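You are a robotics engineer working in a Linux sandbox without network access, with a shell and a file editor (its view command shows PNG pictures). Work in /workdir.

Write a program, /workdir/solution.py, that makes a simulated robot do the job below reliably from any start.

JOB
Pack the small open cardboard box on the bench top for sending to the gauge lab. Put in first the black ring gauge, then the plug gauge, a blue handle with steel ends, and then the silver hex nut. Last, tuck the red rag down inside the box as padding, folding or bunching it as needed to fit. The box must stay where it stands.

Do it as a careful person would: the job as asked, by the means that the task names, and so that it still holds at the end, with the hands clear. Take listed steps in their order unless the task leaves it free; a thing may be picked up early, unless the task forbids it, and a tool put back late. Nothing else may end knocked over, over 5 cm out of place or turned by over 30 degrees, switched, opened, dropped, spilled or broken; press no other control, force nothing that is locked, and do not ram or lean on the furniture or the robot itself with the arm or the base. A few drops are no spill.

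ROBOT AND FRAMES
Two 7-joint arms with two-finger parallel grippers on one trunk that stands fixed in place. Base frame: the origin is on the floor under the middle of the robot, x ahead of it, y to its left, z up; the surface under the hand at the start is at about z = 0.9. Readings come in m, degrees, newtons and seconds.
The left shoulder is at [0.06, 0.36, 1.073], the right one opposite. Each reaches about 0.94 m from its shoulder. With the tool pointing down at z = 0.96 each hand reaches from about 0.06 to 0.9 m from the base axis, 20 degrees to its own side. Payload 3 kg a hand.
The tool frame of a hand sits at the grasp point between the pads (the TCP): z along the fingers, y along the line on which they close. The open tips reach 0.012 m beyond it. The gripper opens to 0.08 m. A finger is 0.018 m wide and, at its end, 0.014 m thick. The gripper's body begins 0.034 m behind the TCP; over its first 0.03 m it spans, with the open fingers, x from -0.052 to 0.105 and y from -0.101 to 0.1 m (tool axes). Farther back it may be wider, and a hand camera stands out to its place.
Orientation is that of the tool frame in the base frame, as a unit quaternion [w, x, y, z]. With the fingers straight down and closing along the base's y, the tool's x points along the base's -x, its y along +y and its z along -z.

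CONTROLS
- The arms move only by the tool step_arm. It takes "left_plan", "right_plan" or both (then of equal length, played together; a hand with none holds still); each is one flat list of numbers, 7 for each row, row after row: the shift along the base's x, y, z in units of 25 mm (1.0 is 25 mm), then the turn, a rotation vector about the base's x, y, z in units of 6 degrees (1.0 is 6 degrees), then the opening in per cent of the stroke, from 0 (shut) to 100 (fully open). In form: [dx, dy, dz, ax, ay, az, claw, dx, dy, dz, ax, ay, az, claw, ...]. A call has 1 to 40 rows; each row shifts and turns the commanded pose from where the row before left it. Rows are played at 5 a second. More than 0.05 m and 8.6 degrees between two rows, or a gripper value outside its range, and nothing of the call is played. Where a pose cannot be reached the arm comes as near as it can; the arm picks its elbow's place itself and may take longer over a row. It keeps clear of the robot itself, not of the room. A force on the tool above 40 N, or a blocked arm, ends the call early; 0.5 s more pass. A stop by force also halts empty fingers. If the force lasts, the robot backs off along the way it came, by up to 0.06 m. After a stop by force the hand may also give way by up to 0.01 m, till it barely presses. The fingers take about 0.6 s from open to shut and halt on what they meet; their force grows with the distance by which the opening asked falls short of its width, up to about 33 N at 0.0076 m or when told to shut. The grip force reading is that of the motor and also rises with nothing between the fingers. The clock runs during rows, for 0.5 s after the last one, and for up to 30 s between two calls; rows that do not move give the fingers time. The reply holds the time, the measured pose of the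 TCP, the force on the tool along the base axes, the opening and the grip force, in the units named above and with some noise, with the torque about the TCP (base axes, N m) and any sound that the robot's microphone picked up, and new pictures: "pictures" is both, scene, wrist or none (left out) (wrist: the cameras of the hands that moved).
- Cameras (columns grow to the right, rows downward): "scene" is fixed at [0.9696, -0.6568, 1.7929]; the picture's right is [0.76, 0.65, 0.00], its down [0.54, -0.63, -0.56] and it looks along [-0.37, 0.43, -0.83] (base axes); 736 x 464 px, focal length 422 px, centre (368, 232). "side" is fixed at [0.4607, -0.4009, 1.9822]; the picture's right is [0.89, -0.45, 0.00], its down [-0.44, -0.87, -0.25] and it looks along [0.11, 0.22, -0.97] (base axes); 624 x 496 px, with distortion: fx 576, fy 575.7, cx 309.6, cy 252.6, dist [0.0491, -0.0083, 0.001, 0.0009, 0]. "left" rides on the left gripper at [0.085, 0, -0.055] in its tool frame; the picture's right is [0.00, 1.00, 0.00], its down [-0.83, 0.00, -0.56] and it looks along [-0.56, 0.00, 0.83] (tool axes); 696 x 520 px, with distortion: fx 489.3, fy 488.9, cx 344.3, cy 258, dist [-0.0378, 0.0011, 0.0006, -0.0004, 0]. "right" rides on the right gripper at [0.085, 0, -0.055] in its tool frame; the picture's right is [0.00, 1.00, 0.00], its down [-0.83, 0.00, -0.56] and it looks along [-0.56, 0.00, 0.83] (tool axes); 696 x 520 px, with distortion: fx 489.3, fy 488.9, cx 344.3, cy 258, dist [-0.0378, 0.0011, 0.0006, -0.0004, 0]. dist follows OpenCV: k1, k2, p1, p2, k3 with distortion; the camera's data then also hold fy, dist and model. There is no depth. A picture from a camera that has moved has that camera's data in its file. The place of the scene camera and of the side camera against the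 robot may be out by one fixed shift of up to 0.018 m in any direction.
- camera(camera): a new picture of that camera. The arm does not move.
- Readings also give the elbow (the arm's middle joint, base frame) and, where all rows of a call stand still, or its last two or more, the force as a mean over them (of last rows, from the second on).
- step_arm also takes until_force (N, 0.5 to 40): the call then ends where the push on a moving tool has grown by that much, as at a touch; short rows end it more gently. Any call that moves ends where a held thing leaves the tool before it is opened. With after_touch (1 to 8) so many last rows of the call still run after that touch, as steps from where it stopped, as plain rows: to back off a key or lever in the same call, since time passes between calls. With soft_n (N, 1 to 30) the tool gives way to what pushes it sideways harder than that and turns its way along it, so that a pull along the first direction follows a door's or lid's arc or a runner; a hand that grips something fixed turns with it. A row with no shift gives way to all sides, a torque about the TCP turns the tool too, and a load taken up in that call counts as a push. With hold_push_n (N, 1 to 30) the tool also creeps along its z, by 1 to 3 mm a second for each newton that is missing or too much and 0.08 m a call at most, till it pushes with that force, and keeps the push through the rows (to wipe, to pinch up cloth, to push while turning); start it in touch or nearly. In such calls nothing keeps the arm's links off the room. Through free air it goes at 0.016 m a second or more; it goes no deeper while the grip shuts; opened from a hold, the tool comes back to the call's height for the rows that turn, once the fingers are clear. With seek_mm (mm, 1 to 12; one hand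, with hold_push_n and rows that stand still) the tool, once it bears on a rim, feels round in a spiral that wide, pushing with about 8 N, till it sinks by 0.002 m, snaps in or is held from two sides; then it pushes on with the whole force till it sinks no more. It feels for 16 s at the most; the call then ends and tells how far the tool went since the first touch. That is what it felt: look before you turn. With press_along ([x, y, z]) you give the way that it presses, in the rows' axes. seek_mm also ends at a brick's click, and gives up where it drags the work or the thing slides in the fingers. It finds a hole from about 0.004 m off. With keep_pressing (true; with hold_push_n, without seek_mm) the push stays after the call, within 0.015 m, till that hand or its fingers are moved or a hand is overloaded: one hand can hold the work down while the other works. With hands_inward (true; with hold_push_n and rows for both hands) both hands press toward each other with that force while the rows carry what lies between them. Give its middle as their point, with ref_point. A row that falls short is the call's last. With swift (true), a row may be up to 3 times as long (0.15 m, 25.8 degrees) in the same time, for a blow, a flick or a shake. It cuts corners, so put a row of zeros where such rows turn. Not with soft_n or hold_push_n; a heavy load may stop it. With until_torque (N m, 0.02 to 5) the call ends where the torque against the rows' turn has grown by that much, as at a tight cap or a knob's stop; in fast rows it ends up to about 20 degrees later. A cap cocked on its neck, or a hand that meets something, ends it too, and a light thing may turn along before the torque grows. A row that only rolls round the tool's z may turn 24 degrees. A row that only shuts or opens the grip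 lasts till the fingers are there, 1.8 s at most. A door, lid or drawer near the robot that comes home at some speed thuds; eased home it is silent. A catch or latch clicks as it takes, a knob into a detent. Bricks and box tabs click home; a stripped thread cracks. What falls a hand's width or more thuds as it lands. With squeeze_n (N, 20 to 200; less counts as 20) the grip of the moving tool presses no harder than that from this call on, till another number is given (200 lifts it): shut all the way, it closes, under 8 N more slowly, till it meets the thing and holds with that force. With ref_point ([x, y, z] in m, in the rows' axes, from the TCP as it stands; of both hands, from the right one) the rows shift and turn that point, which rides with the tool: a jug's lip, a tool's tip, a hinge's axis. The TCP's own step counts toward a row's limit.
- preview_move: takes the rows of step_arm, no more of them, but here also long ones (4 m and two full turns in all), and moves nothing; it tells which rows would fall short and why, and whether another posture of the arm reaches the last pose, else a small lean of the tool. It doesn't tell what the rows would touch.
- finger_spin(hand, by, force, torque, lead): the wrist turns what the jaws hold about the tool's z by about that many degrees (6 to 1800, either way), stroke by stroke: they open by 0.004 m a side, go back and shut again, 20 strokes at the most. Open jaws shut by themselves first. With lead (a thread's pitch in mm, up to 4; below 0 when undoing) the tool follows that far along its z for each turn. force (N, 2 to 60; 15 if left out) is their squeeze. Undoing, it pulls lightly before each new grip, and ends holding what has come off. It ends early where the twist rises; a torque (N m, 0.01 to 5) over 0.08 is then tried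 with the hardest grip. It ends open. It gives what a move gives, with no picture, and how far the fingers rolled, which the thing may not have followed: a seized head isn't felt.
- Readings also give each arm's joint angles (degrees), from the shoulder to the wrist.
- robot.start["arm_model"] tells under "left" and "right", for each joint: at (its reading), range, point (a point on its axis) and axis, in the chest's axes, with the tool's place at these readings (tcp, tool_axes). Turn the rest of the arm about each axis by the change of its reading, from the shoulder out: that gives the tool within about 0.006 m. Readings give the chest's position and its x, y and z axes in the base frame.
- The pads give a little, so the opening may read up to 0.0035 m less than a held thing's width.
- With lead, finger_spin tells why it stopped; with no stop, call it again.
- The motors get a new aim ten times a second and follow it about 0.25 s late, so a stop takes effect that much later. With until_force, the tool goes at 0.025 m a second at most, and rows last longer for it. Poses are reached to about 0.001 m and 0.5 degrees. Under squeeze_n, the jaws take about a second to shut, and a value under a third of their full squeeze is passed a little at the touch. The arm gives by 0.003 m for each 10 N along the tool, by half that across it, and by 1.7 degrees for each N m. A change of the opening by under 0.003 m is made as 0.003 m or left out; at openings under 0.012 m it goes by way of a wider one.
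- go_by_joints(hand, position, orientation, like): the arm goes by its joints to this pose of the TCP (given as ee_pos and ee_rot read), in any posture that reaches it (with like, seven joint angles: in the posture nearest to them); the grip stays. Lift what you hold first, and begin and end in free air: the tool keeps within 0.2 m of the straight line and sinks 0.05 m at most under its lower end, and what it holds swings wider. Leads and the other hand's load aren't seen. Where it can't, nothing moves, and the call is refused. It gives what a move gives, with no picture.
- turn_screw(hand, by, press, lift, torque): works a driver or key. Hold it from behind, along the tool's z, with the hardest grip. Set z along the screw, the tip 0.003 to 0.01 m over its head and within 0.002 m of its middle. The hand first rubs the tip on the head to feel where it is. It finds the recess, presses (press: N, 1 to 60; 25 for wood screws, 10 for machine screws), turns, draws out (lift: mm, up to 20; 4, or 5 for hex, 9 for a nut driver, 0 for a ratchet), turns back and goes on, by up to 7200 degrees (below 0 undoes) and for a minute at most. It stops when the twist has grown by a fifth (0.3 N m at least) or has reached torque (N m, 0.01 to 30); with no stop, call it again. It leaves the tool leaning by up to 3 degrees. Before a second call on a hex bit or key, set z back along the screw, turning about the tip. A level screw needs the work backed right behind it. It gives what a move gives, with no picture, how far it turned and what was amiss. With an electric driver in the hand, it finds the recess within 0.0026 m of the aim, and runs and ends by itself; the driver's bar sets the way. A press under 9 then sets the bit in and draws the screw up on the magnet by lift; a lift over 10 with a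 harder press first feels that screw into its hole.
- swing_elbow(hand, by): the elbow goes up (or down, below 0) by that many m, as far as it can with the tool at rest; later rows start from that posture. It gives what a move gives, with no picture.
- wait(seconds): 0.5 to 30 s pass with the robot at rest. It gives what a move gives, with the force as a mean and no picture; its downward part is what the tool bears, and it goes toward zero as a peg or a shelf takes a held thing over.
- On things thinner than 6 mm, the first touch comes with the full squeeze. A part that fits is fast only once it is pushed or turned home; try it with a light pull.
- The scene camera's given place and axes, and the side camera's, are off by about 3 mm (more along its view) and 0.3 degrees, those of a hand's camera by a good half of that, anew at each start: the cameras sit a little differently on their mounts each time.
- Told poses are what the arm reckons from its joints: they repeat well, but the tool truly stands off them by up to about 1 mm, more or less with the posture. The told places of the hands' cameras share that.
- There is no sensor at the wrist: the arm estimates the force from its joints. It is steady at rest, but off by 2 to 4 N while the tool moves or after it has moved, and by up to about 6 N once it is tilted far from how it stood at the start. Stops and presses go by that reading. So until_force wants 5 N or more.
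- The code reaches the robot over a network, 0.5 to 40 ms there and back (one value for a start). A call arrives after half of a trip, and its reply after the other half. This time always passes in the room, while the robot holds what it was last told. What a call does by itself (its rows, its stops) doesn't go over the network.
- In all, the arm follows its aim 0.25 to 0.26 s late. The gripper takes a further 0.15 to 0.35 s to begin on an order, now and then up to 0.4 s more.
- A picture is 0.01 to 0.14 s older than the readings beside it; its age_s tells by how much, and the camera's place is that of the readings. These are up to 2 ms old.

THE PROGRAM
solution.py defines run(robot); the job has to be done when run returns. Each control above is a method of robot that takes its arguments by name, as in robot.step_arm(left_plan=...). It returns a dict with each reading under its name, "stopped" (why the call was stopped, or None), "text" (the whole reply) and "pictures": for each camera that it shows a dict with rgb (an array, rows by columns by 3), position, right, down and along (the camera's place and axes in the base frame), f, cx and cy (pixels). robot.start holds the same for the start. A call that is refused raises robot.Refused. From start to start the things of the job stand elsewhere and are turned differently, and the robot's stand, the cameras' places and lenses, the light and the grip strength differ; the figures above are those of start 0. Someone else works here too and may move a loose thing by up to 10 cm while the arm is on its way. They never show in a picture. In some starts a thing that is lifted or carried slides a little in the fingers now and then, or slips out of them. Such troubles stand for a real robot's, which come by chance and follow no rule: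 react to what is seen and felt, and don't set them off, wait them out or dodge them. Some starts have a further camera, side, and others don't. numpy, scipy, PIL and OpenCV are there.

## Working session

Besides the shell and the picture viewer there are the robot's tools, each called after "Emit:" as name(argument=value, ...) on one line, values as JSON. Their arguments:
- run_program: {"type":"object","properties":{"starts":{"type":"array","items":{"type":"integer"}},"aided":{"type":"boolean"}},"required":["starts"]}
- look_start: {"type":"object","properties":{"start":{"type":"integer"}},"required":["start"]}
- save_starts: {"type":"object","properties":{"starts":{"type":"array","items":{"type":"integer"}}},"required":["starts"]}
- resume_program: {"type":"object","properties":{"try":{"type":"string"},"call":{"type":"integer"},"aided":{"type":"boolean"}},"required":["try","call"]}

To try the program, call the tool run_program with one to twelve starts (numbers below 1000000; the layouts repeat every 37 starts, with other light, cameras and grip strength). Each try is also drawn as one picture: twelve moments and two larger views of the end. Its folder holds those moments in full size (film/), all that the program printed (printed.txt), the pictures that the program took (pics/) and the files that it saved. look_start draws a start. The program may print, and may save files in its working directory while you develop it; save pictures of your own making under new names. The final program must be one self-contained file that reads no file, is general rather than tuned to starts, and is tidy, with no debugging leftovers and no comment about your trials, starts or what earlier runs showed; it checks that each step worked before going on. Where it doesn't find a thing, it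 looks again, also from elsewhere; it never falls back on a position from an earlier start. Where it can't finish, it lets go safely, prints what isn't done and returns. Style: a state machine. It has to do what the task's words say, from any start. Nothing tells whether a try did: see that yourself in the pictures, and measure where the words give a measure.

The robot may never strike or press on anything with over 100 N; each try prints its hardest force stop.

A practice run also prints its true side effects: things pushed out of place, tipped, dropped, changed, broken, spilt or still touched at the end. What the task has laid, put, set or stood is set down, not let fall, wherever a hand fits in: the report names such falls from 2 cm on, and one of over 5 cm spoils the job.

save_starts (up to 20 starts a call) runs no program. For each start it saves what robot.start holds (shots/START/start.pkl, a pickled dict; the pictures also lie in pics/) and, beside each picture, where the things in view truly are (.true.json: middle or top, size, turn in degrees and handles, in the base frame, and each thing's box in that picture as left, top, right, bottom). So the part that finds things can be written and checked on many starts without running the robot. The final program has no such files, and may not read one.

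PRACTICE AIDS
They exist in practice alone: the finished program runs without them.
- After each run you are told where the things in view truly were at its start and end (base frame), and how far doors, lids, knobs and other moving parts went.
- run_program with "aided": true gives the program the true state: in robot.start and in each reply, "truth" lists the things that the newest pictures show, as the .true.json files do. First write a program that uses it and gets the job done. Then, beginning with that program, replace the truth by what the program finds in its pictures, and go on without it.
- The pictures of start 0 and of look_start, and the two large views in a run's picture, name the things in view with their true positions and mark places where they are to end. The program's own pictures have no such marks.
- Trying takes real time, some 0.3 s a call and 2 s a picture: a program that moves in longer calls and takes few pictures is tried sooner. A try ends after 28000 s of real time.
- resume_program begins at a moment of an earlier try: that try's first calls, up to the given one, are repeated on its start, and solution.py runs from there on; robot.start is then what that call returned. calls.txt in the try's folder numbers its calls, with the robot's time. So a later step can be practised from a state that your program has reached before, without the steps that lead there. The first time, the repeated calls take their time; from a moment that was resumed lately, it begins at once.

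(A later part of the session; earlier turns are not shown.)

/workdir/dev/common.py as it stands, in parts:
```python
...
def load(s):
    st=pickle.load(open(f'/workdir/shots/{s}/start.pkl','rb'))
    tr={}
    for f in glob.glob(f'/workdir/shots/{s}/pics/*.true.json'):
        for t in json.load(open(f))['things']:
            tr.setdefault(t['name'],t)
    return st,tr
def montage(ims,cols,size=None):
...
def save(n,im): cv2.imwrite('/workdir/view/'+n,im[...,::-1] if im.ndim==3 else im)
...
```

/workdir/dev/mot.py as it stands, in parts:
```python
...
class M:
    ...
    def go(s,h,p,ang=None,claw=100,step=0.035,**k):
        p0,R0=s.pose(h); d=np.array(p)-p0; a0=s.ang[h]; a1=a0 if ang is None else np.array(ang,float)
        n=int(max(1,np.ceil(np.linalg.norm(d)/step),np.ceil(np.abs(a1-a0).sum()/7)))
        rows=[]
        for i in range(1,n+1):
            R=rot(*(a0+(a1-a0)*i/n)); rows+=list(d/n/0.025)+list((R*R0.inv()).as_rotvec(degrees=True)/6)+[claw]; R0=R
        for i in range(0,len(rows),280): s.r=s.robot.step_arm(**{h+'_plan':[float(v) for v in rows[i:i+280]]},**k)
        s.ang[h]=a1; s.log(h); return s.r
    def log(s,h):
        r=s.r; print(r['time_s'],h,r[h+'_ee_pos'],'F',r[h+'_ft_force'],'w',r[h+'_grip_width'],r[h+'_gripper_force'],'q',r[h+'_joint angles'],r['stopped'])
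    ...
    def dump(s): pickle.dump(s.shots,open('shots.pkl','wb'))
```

```bash
cd /workdir; cat dev/p3_see.py; cat dev/mot.py dev/build.py dev/common.py
```

```text
# ---------------------------------------------------------------- seeing

class View:
    """A hand camera's picture, in colours relative to the bench top, the hand masked out."""

    def __init__(self, picture, solids, bench_colour=None, shift=0.0):
        self.camera = picture
        self.origin = np.asarray(picture["position"], float) + shift
        self.axes = np.array([picture["right"], picture["down"], picture["along"]], float)
        rgb = picture["rgb"].astype(np.float32) + 10
        free = np.ones(rgb.shape[:2], np.uint8)
        for vertices in solids:
            cv2.fillConvexPoly(free, cv2.convexHull(self.project(vertices).astype(np.int32)), 0)
        self.free = cv2.erode(free, np.ones((15, 15), np.uint8))
        self.bench_colour = self.commonest_green(rgb) if bench_colour is None else bench_colour
        self.tones = np.log(rgb / self.bench_colour)

    def commonest_green(self, rgb):
        pixels = rgb[self.free > 0][::11]
        green = np.log(pixels[:, 1] ** 2 / pixels[:, 0] / pixels[:, 2])
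        return np.median(pixels[(green > 0.08) & (np.abs(np.log(pixels[:, 0] / pixels[:, 2])) < 0.35)], axis=0)

    def project(self, points):
        x, y, z = np.moveaxis((np.asarray(points) - self.origin) @ self.axes.T, -1, 0)
        z = np.maximum(z, 1e-3)
        x, y = np.clip(x / z, -1.5, 1.5), np.clip(y / z, -1.5, 1.5)
        k1, k2, p1, p2 = self.camera.get("dist", np.zeros(4))[:4]
        r2 = x * x + y * y
        scale = 1 + k1 * r2 + k2 * r2 * r2
        u = x * scale + 2 * p1 * x * y + p2 * (r2 + 2 * x * x)
        v = y * scale + p1 * (r2 + 2 * y * y) + 2 * p2 * x * y
        f = self.camera["f"]
        return np.stack([f * u + self.camera["cx"], self.camera.get("fy", f) * v + self.camera["cy"]], -1)

    def sample(self, points, blur=0.0):
        """The tones at a 2-D array of points, and whether each point is in the picture."""
        u, v = np.moveaxis(self.project(points).astype(np.float32), -1, 0)
        tones = cv2.GaussianBlur(self.tones, (0, 0), blur) if blur > 0.5 else self.tones
        return (cv2.remap(tones, u, v, cv2.INTER_LINEAR, borderMode=cv2.BORDER_REPLICATE),
                cv2.remap(self.free, u, v, cv2.INTER_NEAREST) > 0)

    def from_above(self, grid, z):
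        """The picture laid on the level z, as seen from straight above."""
        distance = np.linalg.norm([*grid.centre, z] - self.origin)
        return self.sample(at_height(grid.points, z), 0.4 * grid.cell * self.camera["f"] / distance)


class Grid:
    """Square cells round a centre; rows run along x and columns along y."""

    def __init__(self, centre, half, cell):
        self.centre, self.cell = np.asarray(centre, float), cell
        steps = np.arange(-round(half / cell), round(half / cell) + 1) * cell
        self.points = self.centre + np.stack(np.meshgrid(steps, steps, indexing="ij"), -1)

    def within(self, half):
        return np.abs(self.points - self.centre).max(-1) <= half


def redness(tones):
    return tones[..., 0] - tones[..., 1]


def blueness(tones):
    return tones[..., 2] - tones[..., 1]


def is_red(tones):
    return (redness(tones) > 0.5) & (redness(tones) + 3.0 * blueness(tones) > 0.55)


def is_blue(tones):
    return (blueness(tones) > 0.3) & (blueness(tones) - redness(tones) > 0.45)


def is_card(tones):
    return (redness(tones) > 0.25) & (blueness(tones) < -0.08) & ~is_red(tones)


def is_dark(tones):
    return tones[..., 1] < -0.3


def is_black(tones):
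    return is_dark(tones) & (blueness(tones) > 0.04) & (np.abs(redness(tones) - 0.1) < 0.22)


def is_steel(tones):
    return (tones[..., 1] > -0.6) & (blueness(tones) > 0.04) & (np.abs(redness(tones) - 0.1) < 0.18)


def is_bright_steel(tones):
    return (tones[..., 1] > -0.2) & (blueness(tones) > 0.03) & (np.abs(redness(tones) - 0.1) < 0.15)


def is_grey(tones):
    return (blueness(tones) > 0.05) & (np.abs(redness(tones) - 0.1) < 0.15)


def is_green(tones):
    return redness(tones) + blueness(tones) < 0.1


def is_box_inside(tones):
    return is_card(tones) | is_red(tones)


def is_bench(tones):
    return (np.hypot(redness(tones), blueness(tones)) < 0.09) & (np.abs(tones[..., 1]) < 0.7)


@dataclass(frozen=True)
class Template:
    """A thing's edges, as (height, polyline), and its faces, as (height, contours, colour test)."""
    edges: list
    faces: list
    period: float = 0.0


TEMPLATES = {
    RING: Template(
        edges=[(0.019, polygon(0.029, 48)), (0.02, polygon(0.0135, 24)), (0.001, polygon(0.029, 48))],
        faces=[(0.02, [polygon(0.027, 24), polygon(0.016, 24)], is_black),
               (0.002, [polygon(0.027, 24), polygon(0.017, 24)], is_dark)]),
    NUT: Template(
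        edges=[(0.015, polygon(0.0148, 6)), (0.015, polygon(0.009, 6))],
        faces=[(0.015, [polygon(0.0135, 6), polygon(0.0105, 6)], is_steel)], period=60),
    BOX: Template(
        edges=[(0.07, rectangle(*BOX_HALF - 0.0005)), (0.07, rectangle(*BOX_HALF - 0.0045))],
        faces=[(0.07, [rectangle(*BOX_HALF), rectangle(*BOX_HALF - 0.015)], is_box_inside)], period=180),
    TRAY: Template(
        edges=[(0.024, rectangle(0.094, 0.119)), (0.024, rectangle(0.089, 0.114))],
        faces=[(0.024, [rectangle(0.09, 0.115), rectangle(0.07, 0.095)], is_grey),
               (0.012, [rectangle(0.135, 0.16), rectangle(0.11, 0.135)], is_green)], period=180),
    TESTER: Template(
        edges=[(0.02, [(-0.05, -0.11), (-0.05, 0.11)]), (0.03, [(-0.04, -0.11), (-0.04, 0.11)]),
               (0.057, [(-0.012, -0.095), (-0.012, 0.095)]),
               (0.003, [(-0.04, -0.12), (-0.04, -0.135), (-0.024, -0.135)]),
               (0.003, [(-0.04, 0.12), (-0.04, 0.135), (-0.024, 0.135)]),
               (0.078, [(-0.015, -0.095), (0.05, -0.095)]), (0.078, [(-0.015, 0.095), (0.05, 0.095)])],
        faces=[(0.078, [rectangle(0.03, 0.085) + [0.02, 0.0]], is_grey),
               (0.03, [rectangle(0.018, 0.09) + [-0.018, 0.0]], is_green),
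               (0.01, [rectangle(0.005, 0.1) + [-0.05, 0.0]], lambda tones: is_dark(tones) & is_green(tones))]),
}

# Edges on the camera's side of an open finger, as (y, z) in the tool frame.
FINGER_EDGES = [((0.0492, -0.0045), (0.0492, 0.009)), ((0.041, 0.0098), (0.048, 0.0098)),
                ((0.047, -0.0063), (0.0405, -0.0128))]


def mount_error(picture, position, rotation):
    """How far a hand camera sits from its told place, in tool axes, from its view of the open fingers."""
    view = View(picture, [], bench_colour=np.ones(3, np.float32))
    edges = np.array([[(0.009, side * y, z) for y, z in edge] for edge in FINGER_EDGES for side in (-1, 1)])
    along = edges[:, 1] - edges[:, 0]
    points = edges[:, None, 0] + np.linspace(0, 1, 8)[None, :, None] * along[:, None]
    across = np.cross(along, [1, 0, 0])
    across *= 0.0003 / np.linalg.norm(across, axis=1, keepdims=True)
    error = np.zeros(3)
    for step, count in ((0.0006, 12), (0.00015, 5)):
        steps = np.arange(-count, count + 1) * step
        trials = error + corners(steps, steps, steps)
        sides = []
        for offset in (across, -across):
            moved = (points + offset[:, None]).reshape(1, -1, 3) - trials[:, None]
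            sides.append(view.sample(moved @ rotation.T + position, 1.2)[0][..., 1])
        contrast = np.abs((sides[0] - sides[1]).reshape(len(trials), len(edges), -1).mean(2))
        error = trials[np.sqrt(contrast).sum(1).argmax()]
    return error


def edge_field(tones, seen, cell):
    """Edge direction, doubled, as two channels; near unit length on clear edges of any contrast."""
    tones = cv2.GaussianBlur(tones, (0, 0), 0.8)
    layers = np.dstack([tones[..., 1], 1.5 * redness(tones), 1.5 * blueness(tones)])
    gx, gy = np.gradient(layers, axis=(0, 1))
    energy = (gx * gx + gy * gy).sum(-1)
    faint = min(0.03, 25 * cell) ** 2
    norm = np.maximum(energy, 1.5 * cv2.GaussianBlur(energy, (0, 0), max(1.5, 0.0015 / cell))) + faint
    return np.dstack([(gx * gx - gy * gy).sum(-1), (2 * gx * gy).sum(-1)]) * (seen / norm)[..., None]


def edge_kernel(line, yaw, cell, radius):
    """The edge field that a polyline should leave, and the polyline's length."""
    line = np.asarray(line) @ turn(yaw)[:2, :2].T
    kernel = np.zeros((2 * radius + 1, 2 * radius + 1, 2), np.float32)
    for a, b in zip(line, line[1:]):
        length = np.linalg.norm(b - a)
        count = int(2 * length / cell) + 1
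        cells = np.rint((a + np.outer((np.arange(count) + 0.5) / count, b - a)) / cell).astype(int) + radius
        doubled = 2 * np.arctan2(*(b - a)[::-1]) + np.pi
        np.add.at(kernel, tuple(cells.T), np.array([np.cos(doubled), np.sin(doubled)]) * length / count)
    return kernel, np.linalg.norm(np.diff(line, axis=0), axis=1).sum()


def face_kernel(contours, yaw, cell, radius):
    kernel = np.zeros((2 * radius + 1, 2 * radius + 1), np.uint8)
    cells = [np.rint(16 * ((c @ turn(yaw)[:2, :2].T)[:, ::-1] / cell + radius)).astype(np.int32) for c in contours]
    cv2.fillPoly(kernel, cells, 1, shift=4)
    return kernel.astype(np.float32) / kernel.sum()


def correlate(image, kernel):
    return cv2.filter2D(image.astype(np.float32), -1, kernel, borderType=cv2.BORDER_CONSTANT)


def match(view, template, near, reach, cell, yaws, count=1):
    """The best fits of a template within reach of a spot, as (score, spot)."""
    lines = [line for _, line in template.edges] + [c for _, contours, _ in template.faces for c in contours]
    radius = int(max(np.linalg.norm(line, axis=1).max() for line in lines) / cell) + 2
    grid = Grid(near.xy, reach + (radius + 2) * cell, cell)
    levels = {z: view.from_above(grid, near.z + z) for z in {f[0] for f in template.edges + template.faces}}
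    fields = {z: edge_field(*levels[z], cell) for z in {z for z, _ in template.edges}}
    votes = [(test(levels[z][0]) - 0.5) * levels[z][1] for z, _, test in template.faces]
    best = np.zeros(grid.points.shape[:2])
    best_yaw = np.zeros_like(best)
    for yaw in yaws:
        kernels = [(z, *edge_kernel(line, yaw, cell, radius)) for z, line in template.edges]
        score = np.zeros_like(best)
        for level, field in fields.items():
            kernel = sum(k for z, k, _ in kernels if z == level)
            score += correlate(field[..., 0], kernel[..., 0]) + correlate(field[..., 1], kernel[..., 1])
        score *= grid.within(reach) / sum(length for _, _, length in kernels)
        for vote, (_, contours, _) in zip(votes, template.faces):
            share = 0.5 + correlate(vote, face_kernel(contours, yaw, cell, radius))
            score *= np.clip((share - 0.3) / 0.5, 0, 1)
        best_yaw[score > best] = yaw
        best = np.maximum(best, score)
    fits = []
    for _ in range(count):
        peak = np.unravel_index(best.argmax(), best.shape)
        fits.append((best[peak], Spot(*grid.points[peak], best_yaw[peak], near.z)))
        best[np.linalg.norm(grid.points - grid.points[peak], axis=-1) < radius * cell / 2] = 0
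    return fits


def find_template(view, name, near, reach):
    """Fits of a thing's template, coarse then fine, as (score, spot)."""
    template = TEMPLATES[name]
    cell, fine_cell, step = (0.001, 0.0005, 10) if name in PARTS else (0.003, 0.0008, 4)
    yaws = np.arange(0, max(template.period, 1), step)
    fine_yaws = np.linspace(-0.6, 0.6, 7) * step if template.period else np.zeros(1)
    fits = []
    for score, spot in match(view, template, near, reach, cell, yaws, count=3):
        if score > 0.12:
            fits += match(view, template, spot, 2.5 * cell, fine_cell, spot.yaw + fine_yaws)
    return fits


def blobs(mask, grid, close):
    """The cell centres of each patch of a mask, gaps up to close being bridged."""
    size = int(close / grid.cell) | 1
    mask = cv2.morphologyEx(mask.astype(np.uint8), cv2.MORPH_OPEN, np.ones((3, 3), np.uint8))
    mask = cv2.morphologyEx(mask, cv2.MORPH_CLOSE, np.ones((size, size), np.uint8))
    count, labels = cv2.connectedComponents(mask)
    return [grid.points[labels == i] for i in range(1, count)]


def find_plug(view, near, reach):
    """Blue patches of the handle's size, as (score, spot)."""
    grid = Grid(near.xy, reach + PLUG_HALF, 0.001)
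    tones, seen = view.from_above(grid, near.z + HEIGHT[PLUG] / 2)
    fits = []
    for points in blobs(is_blue(tones) & seen, grid, 0.009):
        if len(points) < 500:
            continue
        axes = np.linalg.svd(points - points.mean(0), full_matrices=False)[2]
        low, high = np.percentile(points @ axes.T, [1, 99], axis=0)
        length, width = high - low
        if 0.012 < width < 0.03:
            yaw = np.degrees(np.arctan2(axes[0, 1], axes[0, 0]))
            score = 1 - abs(length - 2 * HANDLE_HALF) / 0.02
            fits.append((score, Spot(*(low + high) / 2 @ axes, yaw, near.z)))
    return fits


def find(view, name, near, reach):
    return find_plug(view, near, reach) if name == PLUG else find_template(view, name, near, reach)


import numpy as np, pickle
from scipy.spatial.transform import Rotation as Rot
DOWN=Rot.from_quat([0,1,0,0])
def rot(yaw,roll=0,pitch=0): return Rot.from_euler('ZXY',[yaw,roll,-pitch],degrees=True)*DOWN
class M:
    def __init__(s,robot):
        s.robot=robot; s.r=robot.start; s.shots=[]; s.ang={'left':np.zeros(3),'right':np.zeros(3)}; s.truth=robot.start.get('truth')
    def pose(s,h):
        q=s.r[h+'_ee_rot']; return np.array(s.r[h+'_ee_pos']),Rot.from_quat([q[1],q[2],q[3],q[0]])
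    def go(s,h,p,ang=None,claw=100,step=0.035,**k):
        p0,R0=s.pose(h); d=np.array(p)-p0; a0=s.ang[h]; a1=a0 if ang is None else np.array(ang,float)
        n=int(max(1,np.ceil(np.linalg.norm(d)/step),np.ceil(np.abs(a1-a0).sum()/7)))
        rows=[]
        for i in range(1,n+1):
            R=rot(*(a0+(a1-a0)*i/n)); rows+=list(d/n/0.025)+list((R*R0.inv()).as_rotvec(degrees=True)/6)+[claw]; R0=R
        for i in range(0,len(rows),280): s.r=s.robot.step_arm(**{h+'_plan':[float(v) for v in rows[i:i+280]]},**k)
        s.ang[h]=a1; s.log(h); return s.r
    def log(s,h):
        r=s.r; print(r['time_s'],h,r[h+'_ee_pos'],'F',r[h+'_ft_force'],'w',r[h+'_grip_width'],r[h+'_gripper_force'],'q',r[h+'_joint angles'],r['stopped'])
    def snap(s,c):
        r=s.robot.camera(camera=c); s.shots.append(({k:v for k,v in s.r.items() if k not in('pictures','text')},dict(r['pictures'][c],name=c,truth=r.get('truth')))); return r
    def dump(s): pickle.dump(s.shots,open('shots.pkl','wb'))
import glob
open('/workdir/dev/sol.py','w').write(''.join(open(f).read() for f in sorted(glob.glob('/workdir/dev/p[0-9]_*.py'))))
import pickle, json, glob, numpy as np, cv2
def load(s):
    st=pickle.load(open(f'/workdir/shots/{s}/start.pkl','rb'))
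    tr={}
    for f in glob.glob(f'/workdir/shots/{s}/pics/*.true.json'):
        for t in json.load(open(f))['things']:
            tr.setdefault(t['name'],t)
    return st,tr
def montage(ims,cols,size=None):
    if size is None: size=(max(i.shape[1] for i in ims),max(i.shape[0] for i in ims))
    out=[]
    for i in ims:
        if i.ndim==2: i=np.dstack([i]*3)
        s=min(size[0]/i.shape[1],size[1]/i.shape[0])
        j=cv2.resize(i,(int(i.shape[1]*s),int(i.shape[0]*s)),interpolation=cv2.INTER_AREA if s<1 else cv2.INTER_CUBIC)
        c=np.zeros((size[1],size[0],3),np.uint8); c[:j.shape[0],:j.shape[1]]=j; out.append(c)
    while len(out)%cols: out.append(np.zeros_like(out[0]))
    return np.vstack([np.hstack(out[i:i+cols]) for i in range(0,len(out),cols)])
def save(n,im): cv2.imwrite('/workdir/view/'+n,im[...,::-1] if im.ndim==3 else im)
from scipy.spatial.transform import Rotation as Rot
def project(cam,P):
    P=np.asarray(P,float); d=P-cam['position']
    z=d@cam['along']; x=d@cam['right']/z; y=d@cam['down']/z
    k=cam.get('dist')
    if k is not None:
        r2=x*x+y*y; s=1+k[0]*r2+k[1]*r2*r2
        x,y=x*s+2*k[2]*x*y+k[3]*(r2+2*x*x), y*s+k[2]*(r2+2*y*y)+2*k[3]*x*y
    return np.stack([cam['f']*x+cam['cx'],cam.get('fy',cam['f'])*y+cam['cy']],-1)
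def pose(r,h):
    q=r[h+'_ee_rot']; return np.array(r[h+'_ee_pos']),Rot.from_quat([q[1],q[2],q[3],q[0]]).as_matrix()
def ray(cam,uv):
    K=np.array([[cam['f'],0,cam['cx']],[0,cam.get('fy',cam['f']),cam['cy']],[0,0,1]])
    x,y=cv2.undistortPoints(np.array([[uv]],float),K,np.array(cam.get('dist',np.zeros(5)),float))[0,0]
    d=x*cam['right']+y*cam['down']+cam['along']; return d/np.linalg.norm(d)
def tri(obs):
    A=np.zeros((3,3));b=np.zeros(3)
    for c,uv in obs:
        d=ray(c,uv); M=np.eye(3)-np.outer(d,d); A+=M; b+=M@c['position']
    p=np.linalg.solve(A,b); return p.round(4),[round(float(np.linalg.norm(project(c,p)-uv)),1) for c,uv in obs]
def ortho(cam,c,z,half,cell,yaw=0,grid=0.01):
    u=np.arange(-half,half,cell); U,V=np.meshgrid(u,u); a=np.radians(yaw)
    P=np.stack([c[0]+U*np.cos(a)-V*np.sin(a),c[1]+U*np.sin(a)+V*np.cos(a),np.full_like(U,z)],-1)
    m=project(cam,P).astype(np.float32); im=cv2.remap(cam['rgb'],m[...,0],m[...,1],cv2.INTER_CUBIC)
    im=(255*(im/255.)**0.75).astype(np.uint8)
    if grid:
        for g in np.arange(-round(half/grid),round(half/grid)+1)*grid:
            for h in np.arange(-round(half/grid),round(half/grid)+1)*grid:
                cv2.circle(im,(int(round((g+half)/cell)),int(round((h+half)/cell))),1,(255,255,0) if abs(g*h)>1e-9 else (255,0,0),-1)
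    return im
```

View /workdir/start0/pics/000_scene.png

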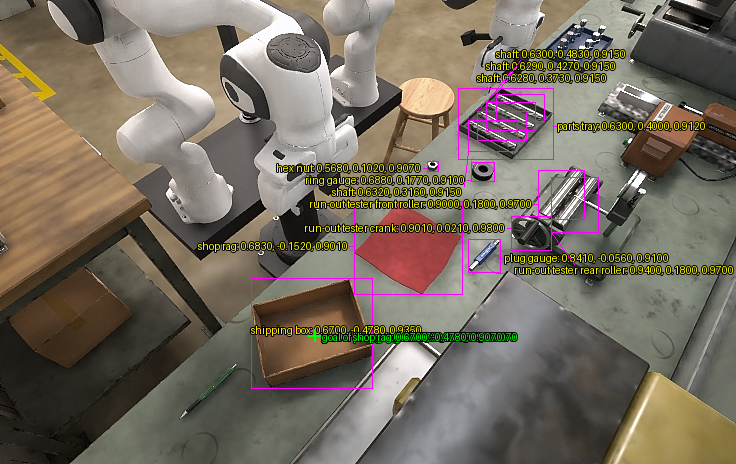

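```bash
cd /workdir; cat dev/tp.py solution.py; ls runs view | head -80; python -c "
import sys; sys.path.insert(0,'dev')
from common import *
st,tr=load(0)
for k,v in tr.items(): print(k,v)
print(st['arm_model'])
"
```

```text
import build, sol, sys, time
from common import *
from sol import *
import functools
@functools.cache
def views(s):
    st,tr=load(s); out=[]
    L=[(st,dict(st['pictures'][h],name=h)) for h in ('left','right')]
    f=glob.glob(f'../runs/004_start{s}/shots.pkl')
    if f: L=pickle.load(open(f[0],'rb'))+L
    col={}; err={}
    for r,p in L:
        P,R=pose(r,p['name']); e=err.setdefault(p['name'],mount_error(p,P,R)); v=View(p,[x.vertices@R.T+P for x in finger_solids(0.08)],col.get(p['name']),R@e); col.setdefault(p['name'],v.bench_colour); out.append(v)
    off=np.array(tr['shop rag']['centre'][:2])-[0.683,-0.152]
    T={n:(np.array(tr[k]['centre'][:2]),tr[k]['yaw']) for n,k in((RING,RING),(NUT,NUT),(PLUG,PLUG),(BOX,'shipping box'))}
    T[TESTER]=(off+[.9,.18],0);T[TRAY]=(off+[.63,.4],0);T[PAN]=(off+[.823,-.339],0)
    return out,T
if __name__=='__main__':
    for n in sys.argv[1].split(','):
        n=getattr(sol,n); t0=time.time(); print(n)
        for s in (2,4,5,6,8,15,16,18) if len(sys.argv)<3 else range(20):
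            V,T=views(s); good=[];bad=[]
            for i,v in enumerate(V):
                for sc,sp in find(v,n,Spot(0.75,v.origin[1]),0.33):
                    e=sp.xy-T[n][0]
                    if np.linalg.norm(e)<0.012: good.append(f"{i}:{sc:.2f}({e[0]*1e3:.0f},{e[1]*1e3:.0f},{wrap(sp.yaw-T[n][1],{RING:1e-3,PLUG:180}.get(n,(TEMPLATES[n].period or 360) if n in TEMPLATES else 0)):.0f})")
                    else: bad.append((round(float(sc),2),i,sp.xy.round(2).tolist()))
            print(' ',s,' '.join(good),'BAD',sorted(bad)[::-1][:2])
        print(time.time()-t0)
import sys; sys.path.insert(0,'/workdir/dev')
from mot import *
def run(robot):
    m=M(robot); m.log=lambda h:None
    m.go('right',[0.45,-0.45,1.22])
    for p,a in [([0.58,0.20,1.2],(0,0,-15)),([0.68,0.10,1.2],(0,0,0))]:
        m.go('left',p,a); m.snap('left')
    m.go('left',[0.45,0.45,1.22],(0,0,0))
    for p,a in [([0.68,-0.08,1.2],(0,0,0)),([0.58,-0.12,1.2],(0,0,-15)),([0.60,-0.48,1.2],(0,0,-15))]:
        m.go('right',p,a); m.snap('right')
    m.dump()
runs:
002_start0
003_start0
004_start15
004_start16
004_start18
004_start2
004_start4
004_start5
004_start6
004_start8

view:
a.png
b.png
c.png
ring gauge {'name': 'ring gauge', 'centre': [0.688, 0.177, 0.91], 'size': [0.059, 0.059, 0.02], 'yaw': -78.0, 'tilt': 0, 'foot_top_z': [0.9, 0.92], 'box': [268, 81, 296, 111]}
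shipping box {'name': 'shipping box', 'centre': [0.67, -0.478, 0.935], 'size': [0.22, 0.16, 0.07], 'yaw': -122.0, 'tilt': 0, 'foot_top_z': [0.9, 0.97], 'box': [384, 324, 486, 462]}
plug gauge {'name': 'plug gauge', 'centre': [0.841, -0.056, 0.91], 'size': [0.114, 0.022, 0.019], 'yaw': -93.0, 'tilt': 0, 'foot_top_z': [0.9, 0.919], 'box': [385, 133, 416, 184]}
hex nut {'name': 'hex nut', 'centre': [0.568, 0.102, 0.907], 'size': [0.031, 0.031, 0.015], 'yaw': 150.0, 'tilt': 0, 'foot_top_z': [0.9, 0.915], 'box': [237, 143, 253, 158]}
shop rag {'name': 'shop rag', 'centre': [0.683, -0.152, 0.901], 'corners': [[0.789, -0.238, 0.901], [0.767, -0.042, 0.901], [0.57, -0.063, 0.901], [0.592, -0.259, 0.901]], 'top_z': 0.901, 'own_corners': [[0.57, -0.063, 0.901], [0.592, -0.259, 0.901], [0.789, -0.238, 0.901], [0.767, -0.042, 0.901]], 'lies_open': 1.0, 'box': [283, 169, 423, 295]}
shaft {'name': 'shaft', 'centre': [0.632, 0.316, 0.915], 'size': [0.02, 0.16, 0.02], 'yaw': -91.0, 'tilt': 0, 'foot_top_z': [0.905, 0.925], 'box': [191, 35, 258, 72]}
run-out tester front roller {'name': 'run-out tester front roller', 'centre': [0.9, 0.18, 0.97], 'moves': 'turns', 'axis': [0.0, 1.0, 0.0], 'pivot': [0.9, 0.18, 0.97], 'now': 0.0, 'shut_open': [0.0, 360.0], 'box': [345, -1, 405, 77]}
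parts tray {'name': 'parts tray', 'centre': [0.63, 0.4, 0.912], 'size': [0.24, 0.19, 0.024], 'yaw': -90.0, 'tilt': 0, 'foot_top_z': [0.9, 0.924], 'box': [157, -1, 276, 88]}
run-out tester dial plunger {'name': 'run-out tester dial plunger', 'centre': [0.948, 0.18, 0.993], 'moves': 'slides', 'axis': [1.0, 0.0, 0.0], 'now': -0.0, 'shut_open': [0.0, 0.006], 'box': [388, 16, 404, 24]}
run-out tester rear roller {'name': 'run-out tester rear roller', 'centre': [0.94, 0.18, 0.97], 'moves': 'turns', 'axis': [0.0, 1.0, 0.0], 'pivot': [0.94, 0.18, 0.97], 'now': 0.0, 'shut_open': [0.0, 360.0], 'box': [363, -1, 423, 68]}
run-out tester crank {'name': 'run-out tester crank', 'centre': [0.901, 0.021, 0.98], 'handles': [[0.901, -0.015, 1.015]], 'moves': 'turns', 'axis': [0.0, 1.0, 0.0], 'pivot': [0.9, 0.062, 0.97], 'now': 0.0, 'shut_open': [0.0, 360.0], 'box': [389, 79, 439, 119]}
{'left': {'at': [11.81, 9.59, 5.42, 88.91, -0.91, 81.53, 17.28], 'range': [[-164.0, 164.0], [-99.0, 99.0], [-164.0, 164.0], [6.0, 174.0], [-164.0, 164.0], [-33.0, 179.0], [-209.0, 119.0]], 'point': [[0.06, 0.36, 0.0], [0.06, 0.36, 0.0], [0.1115, 0.3492, 0.3116], [0.1892, 0.325, 0.2979], [0.5638, 0.2098, 0.323], [0.5638, 0.2098, 0.323], [0.6479, 0.1836, 0.216]], 'axis': [[0.0, 0.0, -1.0], [0.2047, 0.9788, 0.0], [-0.1631, 0.0341, -0.986], [0.2949, 0.9554, -0.0157], [-0.9444, 0.2939, 0.1471], [0.2972, 0.9548, -0.0001], [0.0, 0.0001, 1.0]], 'slides': [False, False, False, False, False, False, False], 'tcp': [0.6479, 0.1836, 0.116], 'tool_axes': [[-1.0, 0.0001, 0.0], [0.0001, 1.0, -0.0001], [0.0, -0.0001, -1.0]]}, 'right': {'at': [2.38, -7.29, -0.23, 107.49, -0.04, 79.84, 2.18], 'range': [[-164.0, 164.0], [-99.0, 99.0], [-164.0, 164.0], [6.0, 174.0], [-164.0, 164.0], [-33.0, 179.0], [-209.0, 119.0]], 'point': [[0.06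, -0.36, 0.0], [0.06, -0.36, 0.0], [0.02, -0.3617, 0.3134], [0.1017, -0.3586, 0.3239], [0.494, -0.3438, 0.3371], [0.494, -0.3438, 0.3371], [0.5819, -0.3406, 0.23]], 'axis': [[0.0, 0.0, 1.0], [-0.0415, 0.9991, 0.0], [-0.1267, -0.0053, 0.9919], [-0.0376, 0.9993, 0.0005], [0.9835, 0.0371, -0.1772], [-0.0377, 0.9993, -0.0003], [-0.0008, -0.0003, -1.0]], 'slides': [False, False, False, False, False, False, False], 'tcp': [0.5818, -0.3406, 0.13], 'tool_axes': [[-1.0, 0.0003, 0.0008], [0.0003, 1.0, -0.0003], [-0.0008, -0.0003, -1.0]]}}
```

```bash
cd /workdir; cat > solution.py <<'EOF'
import sys; sys.path.insert(0,'/workdir/dev')
from mot import *
def run(robot):
    m=M(robot); T={t['name']:t for t in robot.start['truth']}
    rag=np.array(T['shop rag']['centre']); box=np.array(T['shipping box']['centre']); by=(T['shipping box']['yaw']+180)%180-90
    print(rag,box,by)
    def tr(r):
        for t in r.get('truth',[]):
            if t['name'] in('shop rag','shipping box'): print({k:v for k,v in t.items() if k!='box'})
    def snap():
        for c in('right','scene'): r=m.snap(c)
        tr(r)
    m.go('left',[0.45,0.45,1.22])
    m.go('right',[rag[0],rag[1],0.99],(0,0,0))
    m.go('right',[rag[0],rag[1],0.92],(0,0,0))
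    snap()
    m.go('right',[rag[0],rag[1],0.905],(0,0,0),step=0.004,until_force=6); print(m.r['text'][:600])
    m.r=robot.step_arm(right_plan=[0,0,0,0,0,0,100]*3+[0,0,0,0,0,0,0]*6,hold_push_n=6); m.log('right'); print(m.r['text'][:600])
    snap()
    m.go('right',[rag[0],rag[1],0.97],claw=0,step=0.02); snap()
    m.go('right',[rag[0],rag[1],1.13],claw=0,step=0.02); snap()
    m.go('right',[box[0],box[1],1.13],(by,0,0),claw=0,step=0.02); snap()
    m.go('right',[box[0],box[1],1.04],claw=0,step=0.02); snap()
    m.go('right',[box[0],box[1],0.95],claw=0,step=0.01,until_force=8); snap()
    m.go('right',[box[0],box[1],0.95],claw=60); snap()
    m.go('right',[box[0],box[1],1.13],claw=60,step=0.02); snap()
    m.dump()
EOF
```

```text
(no output)
```

Emit:
run_program(starts=[0], aided=true)

```text
start 0: the program ran to its end; ended at 30 s after 30 calls; force stops 0; side effects: none; picture: runs/005_start0/film.png
truly, at the start (base frame, m): ring gauge middle [0.688, 0.177, 0.91], turned -78.0 degrees; shipping box middle [0.67, -0.478, 0.935], turned -122.0 degrees; plug gauge middle [0.841, -0.056, 0.91], turned -93.0 degrees; hex nut middle [0.568, 0.102, 0.907], turned 150.0 degrees; shop rag middle [0.683, -0.152, 0.901], its own corners [[0.57, -0.063, 0.901], [0.592, -0.259, 0.901], [0.789, -0.238, 0.901], [0.767, -0.042, 0.901]], 100% lying open; shaft middle [0.632, 0.316, 0.915], turned -91.0 degrees; shaft middle [0.628, 0.373, 0.915], turned -90.0 degrees; run-out tester front roller middle [0.9, 0.18, 0.97], turned to 0.0 degrees (shut 0.0, open 360.0); parts tray middle [0.63, 0.4, 0.912], turned -90.0 degrees; run-out tester dial plunger middle [0.948, 0.18, 0.993], slid to -0.0 (shut 0.0, open 0.006); run-out tester rear roller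 middle [0.94, 0.18, 0.97], turned to 0.0 degrees (shut 0.0, open 360.0); run-out tester crank middle [0.901, 0.021, 0.98], turned to 0.0 degrees (shut 0.0, open 360.0); shaft middle [0.629, 0.427, 0.915], turned -90.0 degrees; shaft middle [0.63, 0.483, 0.915], turned -90.0 degrees
truly, at the end (base frame, m): ring gauge middle [0.688, 0.177, 0.91], turned -78.0 degrees; shipping box middle [0.67, -0.478, 0.935], turned -122.0 degrees; plug gauge middle [0.841, -0.056, 0.91], turned -93.0 degrees; hex nut middle [0.568, 0.102, 0.907], turned 150.0 degrees; shop rag middle [0.668, -0.481, 0.929], its own corners [[0.609, -0.47, 0.905], [0.609, -0.474, 0.905], [0.745, -0.5, 0.905], [0.738, -0.505, 0.905]], 30% lying open; pen middle [0.592, -0.7, 0.905], turned -90.0 degrees; shaft middle [0.629, 0.427, 0.915], turned -90.0 degrees; shaft middle [0.63, 0.483, 0.915], turned -90.0 degrees; shaft middle [0.628, 0.373, 0.915], turned -90.0 degrees; parts tray middle [0.63, 0.4, 0.912], turned -90.0 degrees; wipes drawer middle [0.696, -0.45, 0.764], slid to -0.0 (shut 0.0, open 0.368); shaft middle [0.632, 0.316, 0.915], turned -91.0 degrees; crack tester sprung tail contact middle [0.95, -0.711, 0.986], slid to 0.0 (shut 0.0, open 0.007)
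truly, parts that move: run-out tester front roller turns from 0 (shut) to 360 (open) degrees: 0 at the start, 0 to 0 on the way, 0 at the end; run-out tester dial plunger slides from 0 (shut) to 6 (open) mm: -0 at the start, -0 to -0 on the way, -0 at the end; run-out tester rear roller turns from 0 (shut) to 360 (open) degrees: 0 at the start, 0 to 0 on the way, 0 at the end; run-out tester crank turns from 0 (shut) to 360 (open) degrees: 0 at the start, 0 to 0 on the way, 0 at the end; wipes drawer slides from 0 (shut) to 368 (open) mm: -0 at the start, -0 to -0 on the way, -0 at the end; crack tester sprung tail contact slides from 0 (shut) to 7 (open) mm: 0 at the start, 0 to 0 on the way, 0 at the end
: [[0.761, -0.467, 1.123], [0.63, -0.433, 1.045], [0.59, -0.494, 1.121], [0.751, -0.502, 1.042]], 'top_z': 1.142, 'own_corners': [[0.6, -0.47, 1.03], [0.606, -0.472, 1.028], [0.751, -0.502, 1.042], [0.744, -0.49, 1.03]], 'lies_open': 0.23}
21.3 right [0.67, -0.4785, 1.0399] F [-1.6, 0.0, 1.3] w 0.0022 32.6 q [-4.6, 14.1, -6.9, 104.8, 1.6, 61.0, 19.9] None
{'name': 'shipping box', 'centre': [0.67, -0.478, 0.935], 'size': [0.22, 0.16, 0.07], 'yaw': -122.0, 'tilt': 0, 'foot_top_z': [0.9, 0.97]}
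{'name': 'shop rag', 'centre': [0.671, -0.478, 0.992], 'corners': [[0.755, -0.461, 1.031], [0.63, -0.432, 0.955], [0.587, -0.491, 1.03], [0.703, -0.527, 0.959]], 'top_z': 1.051, 'own_corners': [[0.6, -0.47, 0.939], [0.604, -0.473, 0.938], [0.744, -0.499, 0.949], [0.741, -0.486, 0.939]], 'lies_open': 0.23}
25.5 right [0.6702, -0.4782, 0.9494] F [-0.5, 0.1, 1.3] w 0.0022 33.2 q [-4.9, 20.4, -6.5, 109.7, 3.0, 50.2, 19.3] None
{'name': 'shipping box', 'centre': [0.67, -0.478, 0.935], 'size': [0.22, 0.16, 0.07], 'yaw': -122.0, 'tilt': 0, 'foot_top_z': [0.9, 0.97]}
{'name': 'shop rag', 'centre': [0.669, -0.479, 0.93], 'corners': [[0.745, -0.46, 0.945], [0.604, -0.442, 0.927], [0.596, -0.489, 0.951], [0.731, -0.517, 0.928]], 'top_z': 0.963, 'own_corners': [[0.608, -0.47, 0.905], [0.609, -0.473, 0.905], [0.745, -0.5, 0.905], [0.738, -0.505, 0.905]], 'lies_open': 0.27}
26.9 right [0.6693, -0.4773, 0.9497] F [-0.2, 0.4, 1.8] w 0.0476 0.1 q [-4.9, 20.3, -6.4, 109.9, 2.9, 50.2, 18.9] None
{'name': 'shipping box', 'centre': [0.67, -0.478, 0.935], 'size': [0.22, 0.16, 0.07], 'yaw': -122.0, 'tilt': 0, 'foot_top_z': [0.9, 0.97]}
{'name': 'shop rag', 'centre': [0.668, -0.482, 0.929], 'corners': [[0.747, -0.462, 0.92], [0.602, -0.445, 0.929], [0.593, -0.506, 0.948], [0.728, -0.519, 0.907]], 'top_z': 0.959, 'own_corners': [[0.609, -0.47, 0.905], [0.609, -0.474, 0.905], [0.745, -0.5, 0.905], [0.738, -0.505, 0.905]], 'lies_open': 0.29}
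29.5 right [0.6703, -0.4783, 1.1307] F [-0.9, -0.3, 0.1] w 0.0476 0.1 q [-4.6, 10.9, -7.0, 95.7, 1.5, 73.0, 20.3] None
{'name': 'shipping box', 'centre': [0.67, -0.478, 0.935], 'size': [0.22, 0.16, 0.07], 'yaw': -122.0, 'tilt': 0, 'foot_top_z': [0.9, 0.97]}
{'name': 'shop rag', 'centre': [0.668, -0.481, 0.929], 'corners': [[0.747, -0.458, 0.92], [0.602, -0.445, 0.929], [0.594, -0.506, 0.949], [0.729, -0.519, 0.907]], 'top_z': 0.96, 'own_corners': [[0.609, -0.47, 0.905], [0.609, -0.474, 0.905], [0.745, -0.5, 0.905], [0.738, -0.505, 0.905]], 'lies_open': 0.3}
```

```bash
cd /workdir; cut -c1-420 runs/005_start0/printed.txt | grep -v "shipping box" | head -60; cat > dev/sh.py <<'EOF'
import sys; from common import *
L=pickle.load(open(sys.argv[1]+'/shots.pkl','rb'))
cam=sys.argv[2]; ims=[p['rgb'] for r,p in L if p['name']==cam]
if len(sys.argv)>4: x0,y0,x1,y1=map(int,sys.argv[4].split(',')); ims=[i[y0:y1,x0:x1] for i in ims]
save(sys.argv[3]+'.png',montage(ims,3,(520,390)))
EOF
cd dev; python sh.py ../runs/005_start0 right a; python sh.py ../runs/005_start0 scene b 200,130,560,400
```

```text
[ 0.683 -0.152  0.901] [ 0.67  -0.478  0.935] -32.0
2.7 left [0.4497, 0.4497, 1.2201] F [-0.3, -0.2, -0.7] w 0.0801 0.0 q [-0.5, -29.1, -9.7, 125.3, -4.7, 83.5, -8.4] None
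5.0 right [0.6827, -0.1525, 0.9899] F [-1.1, 0.2, 1.1] w 0.0801 0.0 q [12.3, 23.2, 7.0, 99.0, -3.3, 58.1, 20.5] None
6.0 right [0.6826, -0.1519, 0.9194] F [0.4, 0.5, 1.1] w 0.0801 0.0 q [12.6, 28.5, 6.5, 102.1, -4.1, 49.6, 21.0] None
{'name': 'shop rag', 'centre': [0.683, -0.152, 0.901], 'corners': [[0.789, -0.238, 0.901], [0.767, -0.042, 0.901], [0.57, -0.063, 0.901], [0.592, -0.259, 0.901]], 'top_z': 0.901, 'own_corners': [[0.57, -0.063, 0.901], [0.592, -0.259, 0.901], [0.789, -0.238, 0.901], [0.767, -0.042, 0.901]], 'lies_open': 1.0}
7.3 right [0.6835, -0.1519, 0.9136] F [-0.6, 0.0, 2.2] w 0.0801 0.0 q [12.7, 29.0, 6.5, 102.1, -4.2, 49.0, 21.1] stopped in row 4 (right hand): the force on the tool changed by as much as was asked; the commanded pose now lies on the row's line, as far along as the tool got
time_s: 7.3
left_ee_pos: [0.4498, 0.4495, 1.22]
left_ee_rot: [0.0, 0.0, 1.0, 0.0]
left_ft_force: [0.3, 0.0, -0.8]
left_torque: [-0.11, 0.13, -0.16]
left_grip_width: 0.0801
left_gripper_force: 0.0
left_joint angles: [-0.5, -29.2, -9.6, 125.3, -4.7, 83.5, -8.4]
left_elbow: [-0.023, 0.373, 1.3891]
right_ee_pos: [0.6835, -0.1519, 0.9136]
right_ee_rot: [0.001, 0.0, 1.0, 0.0]
right_ft_force: [-0.6, 0.0, 2.2]
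right_torque: [-0.03, 0.14, 0.04]
right_grip_width: 0.0801
right_gripper_force: 0.0
right_joint angles: [12.7, 29.0, 6.5, 102.1, -4.2, 49.0, 21.1]
right_elbow: [0.2779, -0.302, 1.3089]
right joi
12.1 right [0.6838, -0.1514, 0.9133] F [-1.7, -0.5, 8.2] w 0.0022 33.0 q [12.6, 29.2, 6.5, 101.9, -4.1, 49.1, 21.0] None
time_s: 12.1
left_ee_pos: [0.4495, 0.4496, 1.2201]
left_ee_rot: [0.0, 0.0, 1.0, 0.0]
left_ft_force: [0.4, 0.7, -0.5]
left_mean force: [0.19, 0.4, -0.73]
left_torque: [-0.15, 0.06, -0.21]
left_grip_width: 0.0801
left_gripper_force: 0.0
left_joint angles: [-0.5, -29.2, -9.6, 125.3, -4.7, 83.5, -8.4]
left_elbow: [-0.023, 0.373, 1.3891]
right_ee_pos: [0.6838, -0.1514, 0.9133]
right_ee_rot: [0.001, 0.0, 1.0, 0.001]
right_ft_force: [-1.7, -0.5, 8.2]
right_mean force: [-0.7, 0.06, 5.82]
right_torque: [0.03, 0.08, 0.15]
right_grip_width: 0.0022
right_gripper_force: 33.0
right_joint angles: [12.6, 29.2
{'name': 'shop rag', 'centre': [0.683, -0.15, 0.904], 'corners': [[0.788, -0.212, 0.901], [0.763, -0.066, 0.901], [0.574, -0.082, 0.901], [0.597, -0.231, 0.901]], 'top_z': 0.924, 'own_corners': [[0.574, -0.082, 0.901], [0.597, -0.231, 0.901], [0.788, -0.212, 0.901], [0.763, -0.066, 0.901]], 'lies_open': 0.78}
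13.3 right [0.6828, -0.1526, 0.9664] F [-0.6, 0.6, -0.5] w 0.0022 32.9 q [12.3, 24.7, 6.9, 100.4, -3.3, 55.1, 20.5] None
{'name': 'shop rag', 'centre': [0.682, -0.15, 0.928], 'corners': [[0.787, -0.179, 0.901], [0.762, -0.098, 0.901], [0.573, -0.113, 0.901], [0.596, -0.204, 0.901]], 'top_z': 0.978, 'own_corners': [[0.573, -0.113, 0.901], [0.596, -0.204, 0.901], [0.787, -0.179, 0.901], [0.762, -0.098, 0.901]], 'lies_open': 0.5}
15.7 right [0.6823, -0.1519, 1.1305] F [-1.1, 0.9, 0.0] w 0.0022 32.9 q [12.3, 18.0, 7.3, 85.8, -2.2, 76.4, 19.8] None
{'name': 'shop rag', 'centre': [0.683, -0.15, 1.082], 'corners': [[0.75, -0.16, 1.045], [0.75, -0.095, 1.121], [0.624, -0.127, 1.047], [0.609, -0.199, 1.121]], 'top_z': 1.141, 'own_corners': [[0.613, -0.172, 1.031], [0.618, -0.176, 1.029], [0.758, -0.137, 1.039], [0.748, -0.123, 1.028]], 'lies_open': 0.22}
19.7 right [0.6705, -0.4776, 1.1309] F [-1.1, 0.9, 0.4] w 0.0022 32.8 q [-4.5, 11.1, -7.0, 95.4, 1.2, 73.4, 20.3] None
{'name': 'shop rag', 'centre': [0.673, -0.478, 1.083], 'corners': [[0.761, -0.467, 1.123], [0.63, -0.433, 1.045], [0.59, -0.494, 1.121], [0.751, -0.502, 1.042]], 'top_z': 1.142, 'own_corners': [[0.6, -0.47, 1.03], [0.606, -0.472, 1.028], [0.751, -0.502, 1.042], [0.744, -0.49, 1.03]], 'lies_open': 0.23}
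21.3 right [0.67, -0.4785, 1.0399] F [-1.6, 0.0, 1.3] w 0.0022 32.6 q [-4.6, 14.1, -6.9, 104.8, 1.6, 61.0, 19.9] None
{'name': 'shop rag', 'centre': [0.671, -0.478, 0.992], 'corners': [[0.755, -0.461, 1.031], [0.63, -0.432, 0.955], [0.587, -0.491, 1.03], [0.703, -0.527, 0.959]], 'top_z': 1.051, 'own_corners': [[0.6, -0.47, 0.939], [0.604, -0.473, 0.938], [0.744, -0.499, 0.949], [0.741, -0.486, 0.939]], 'lies_open': 0.23}
25.5 right [0.6702, -0.4782, 0.9494] F [-0.5, 0.1, 1.3] w 0.0022 33.2 q [-4.9, 20.4, -6.5, 109.7, 3.0, 50.2, 19.3] None
{'name': 'shop rag', 'centre': [0.669, -0.479, 0.93], 'corners': [[0.745, -0.46, 0.945], [0.604, -0.442, 0.927], [0.596, -0.489, 0.951], [0.731, -0.517, 0.928]], 'top_z': 0.963, 'own_corners': [[0.608, -0.47, 0.905], [0.609, -0.473, 0.905], [0.745, -0.5, 0.905], [0.738, -0.505, 0.905]], 'lies_open': 0.27}
26.9 right [0.6693, -0.4773, 0.9497] F [-0.2, 0.4, 1.8] w 0.0476 0.1 q [-4.9, 20.3, -6.4, 109.9, 2.9, 50.2, 18.9] None
{'name': 'shop rag', 'centre': [0.668, -0.482, 0.929], 'corners': [[0.747, -0.462, 0.92], [0.602, -0.445, 0.929], [0.593, -0.506, 0.948], [0.728, -0.519, 0.907]], 'top_z': 0.959, 'own_corners': [[0.609, -0.47, 0.905], [0.609, -0.474, 0.905], [0.745, -0.5, 0.905], [0.738, -0.505, 0.905]], 'lies_open': 0.29}
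29.5 right [0.6703, -0.4783, 1.1307] F [-0.9, -0.3, 0.1] w 0.0476 0.1 q [-4.6, 10.9, -7.0, 95.7, 1.5, 73.0, 20.3] None
{'name': 'shop rag', 'centre': [0.668, -0.481, 0.929], 'corners': [[0.747, -0.458, 0.92], [0.602, -0.445, 0.929], [0.594, -0.506, 0.949], [0.729, -0.519, 0.907]], 'top_z': 0.96, 'own_corners': [[0.609, -0.47, 0.905], [0.609, -0.474, 0.905], [0.745, -0.5, 0.905], [0.738, -0.505, 0.905]], 'lies_open': 0.3}
```

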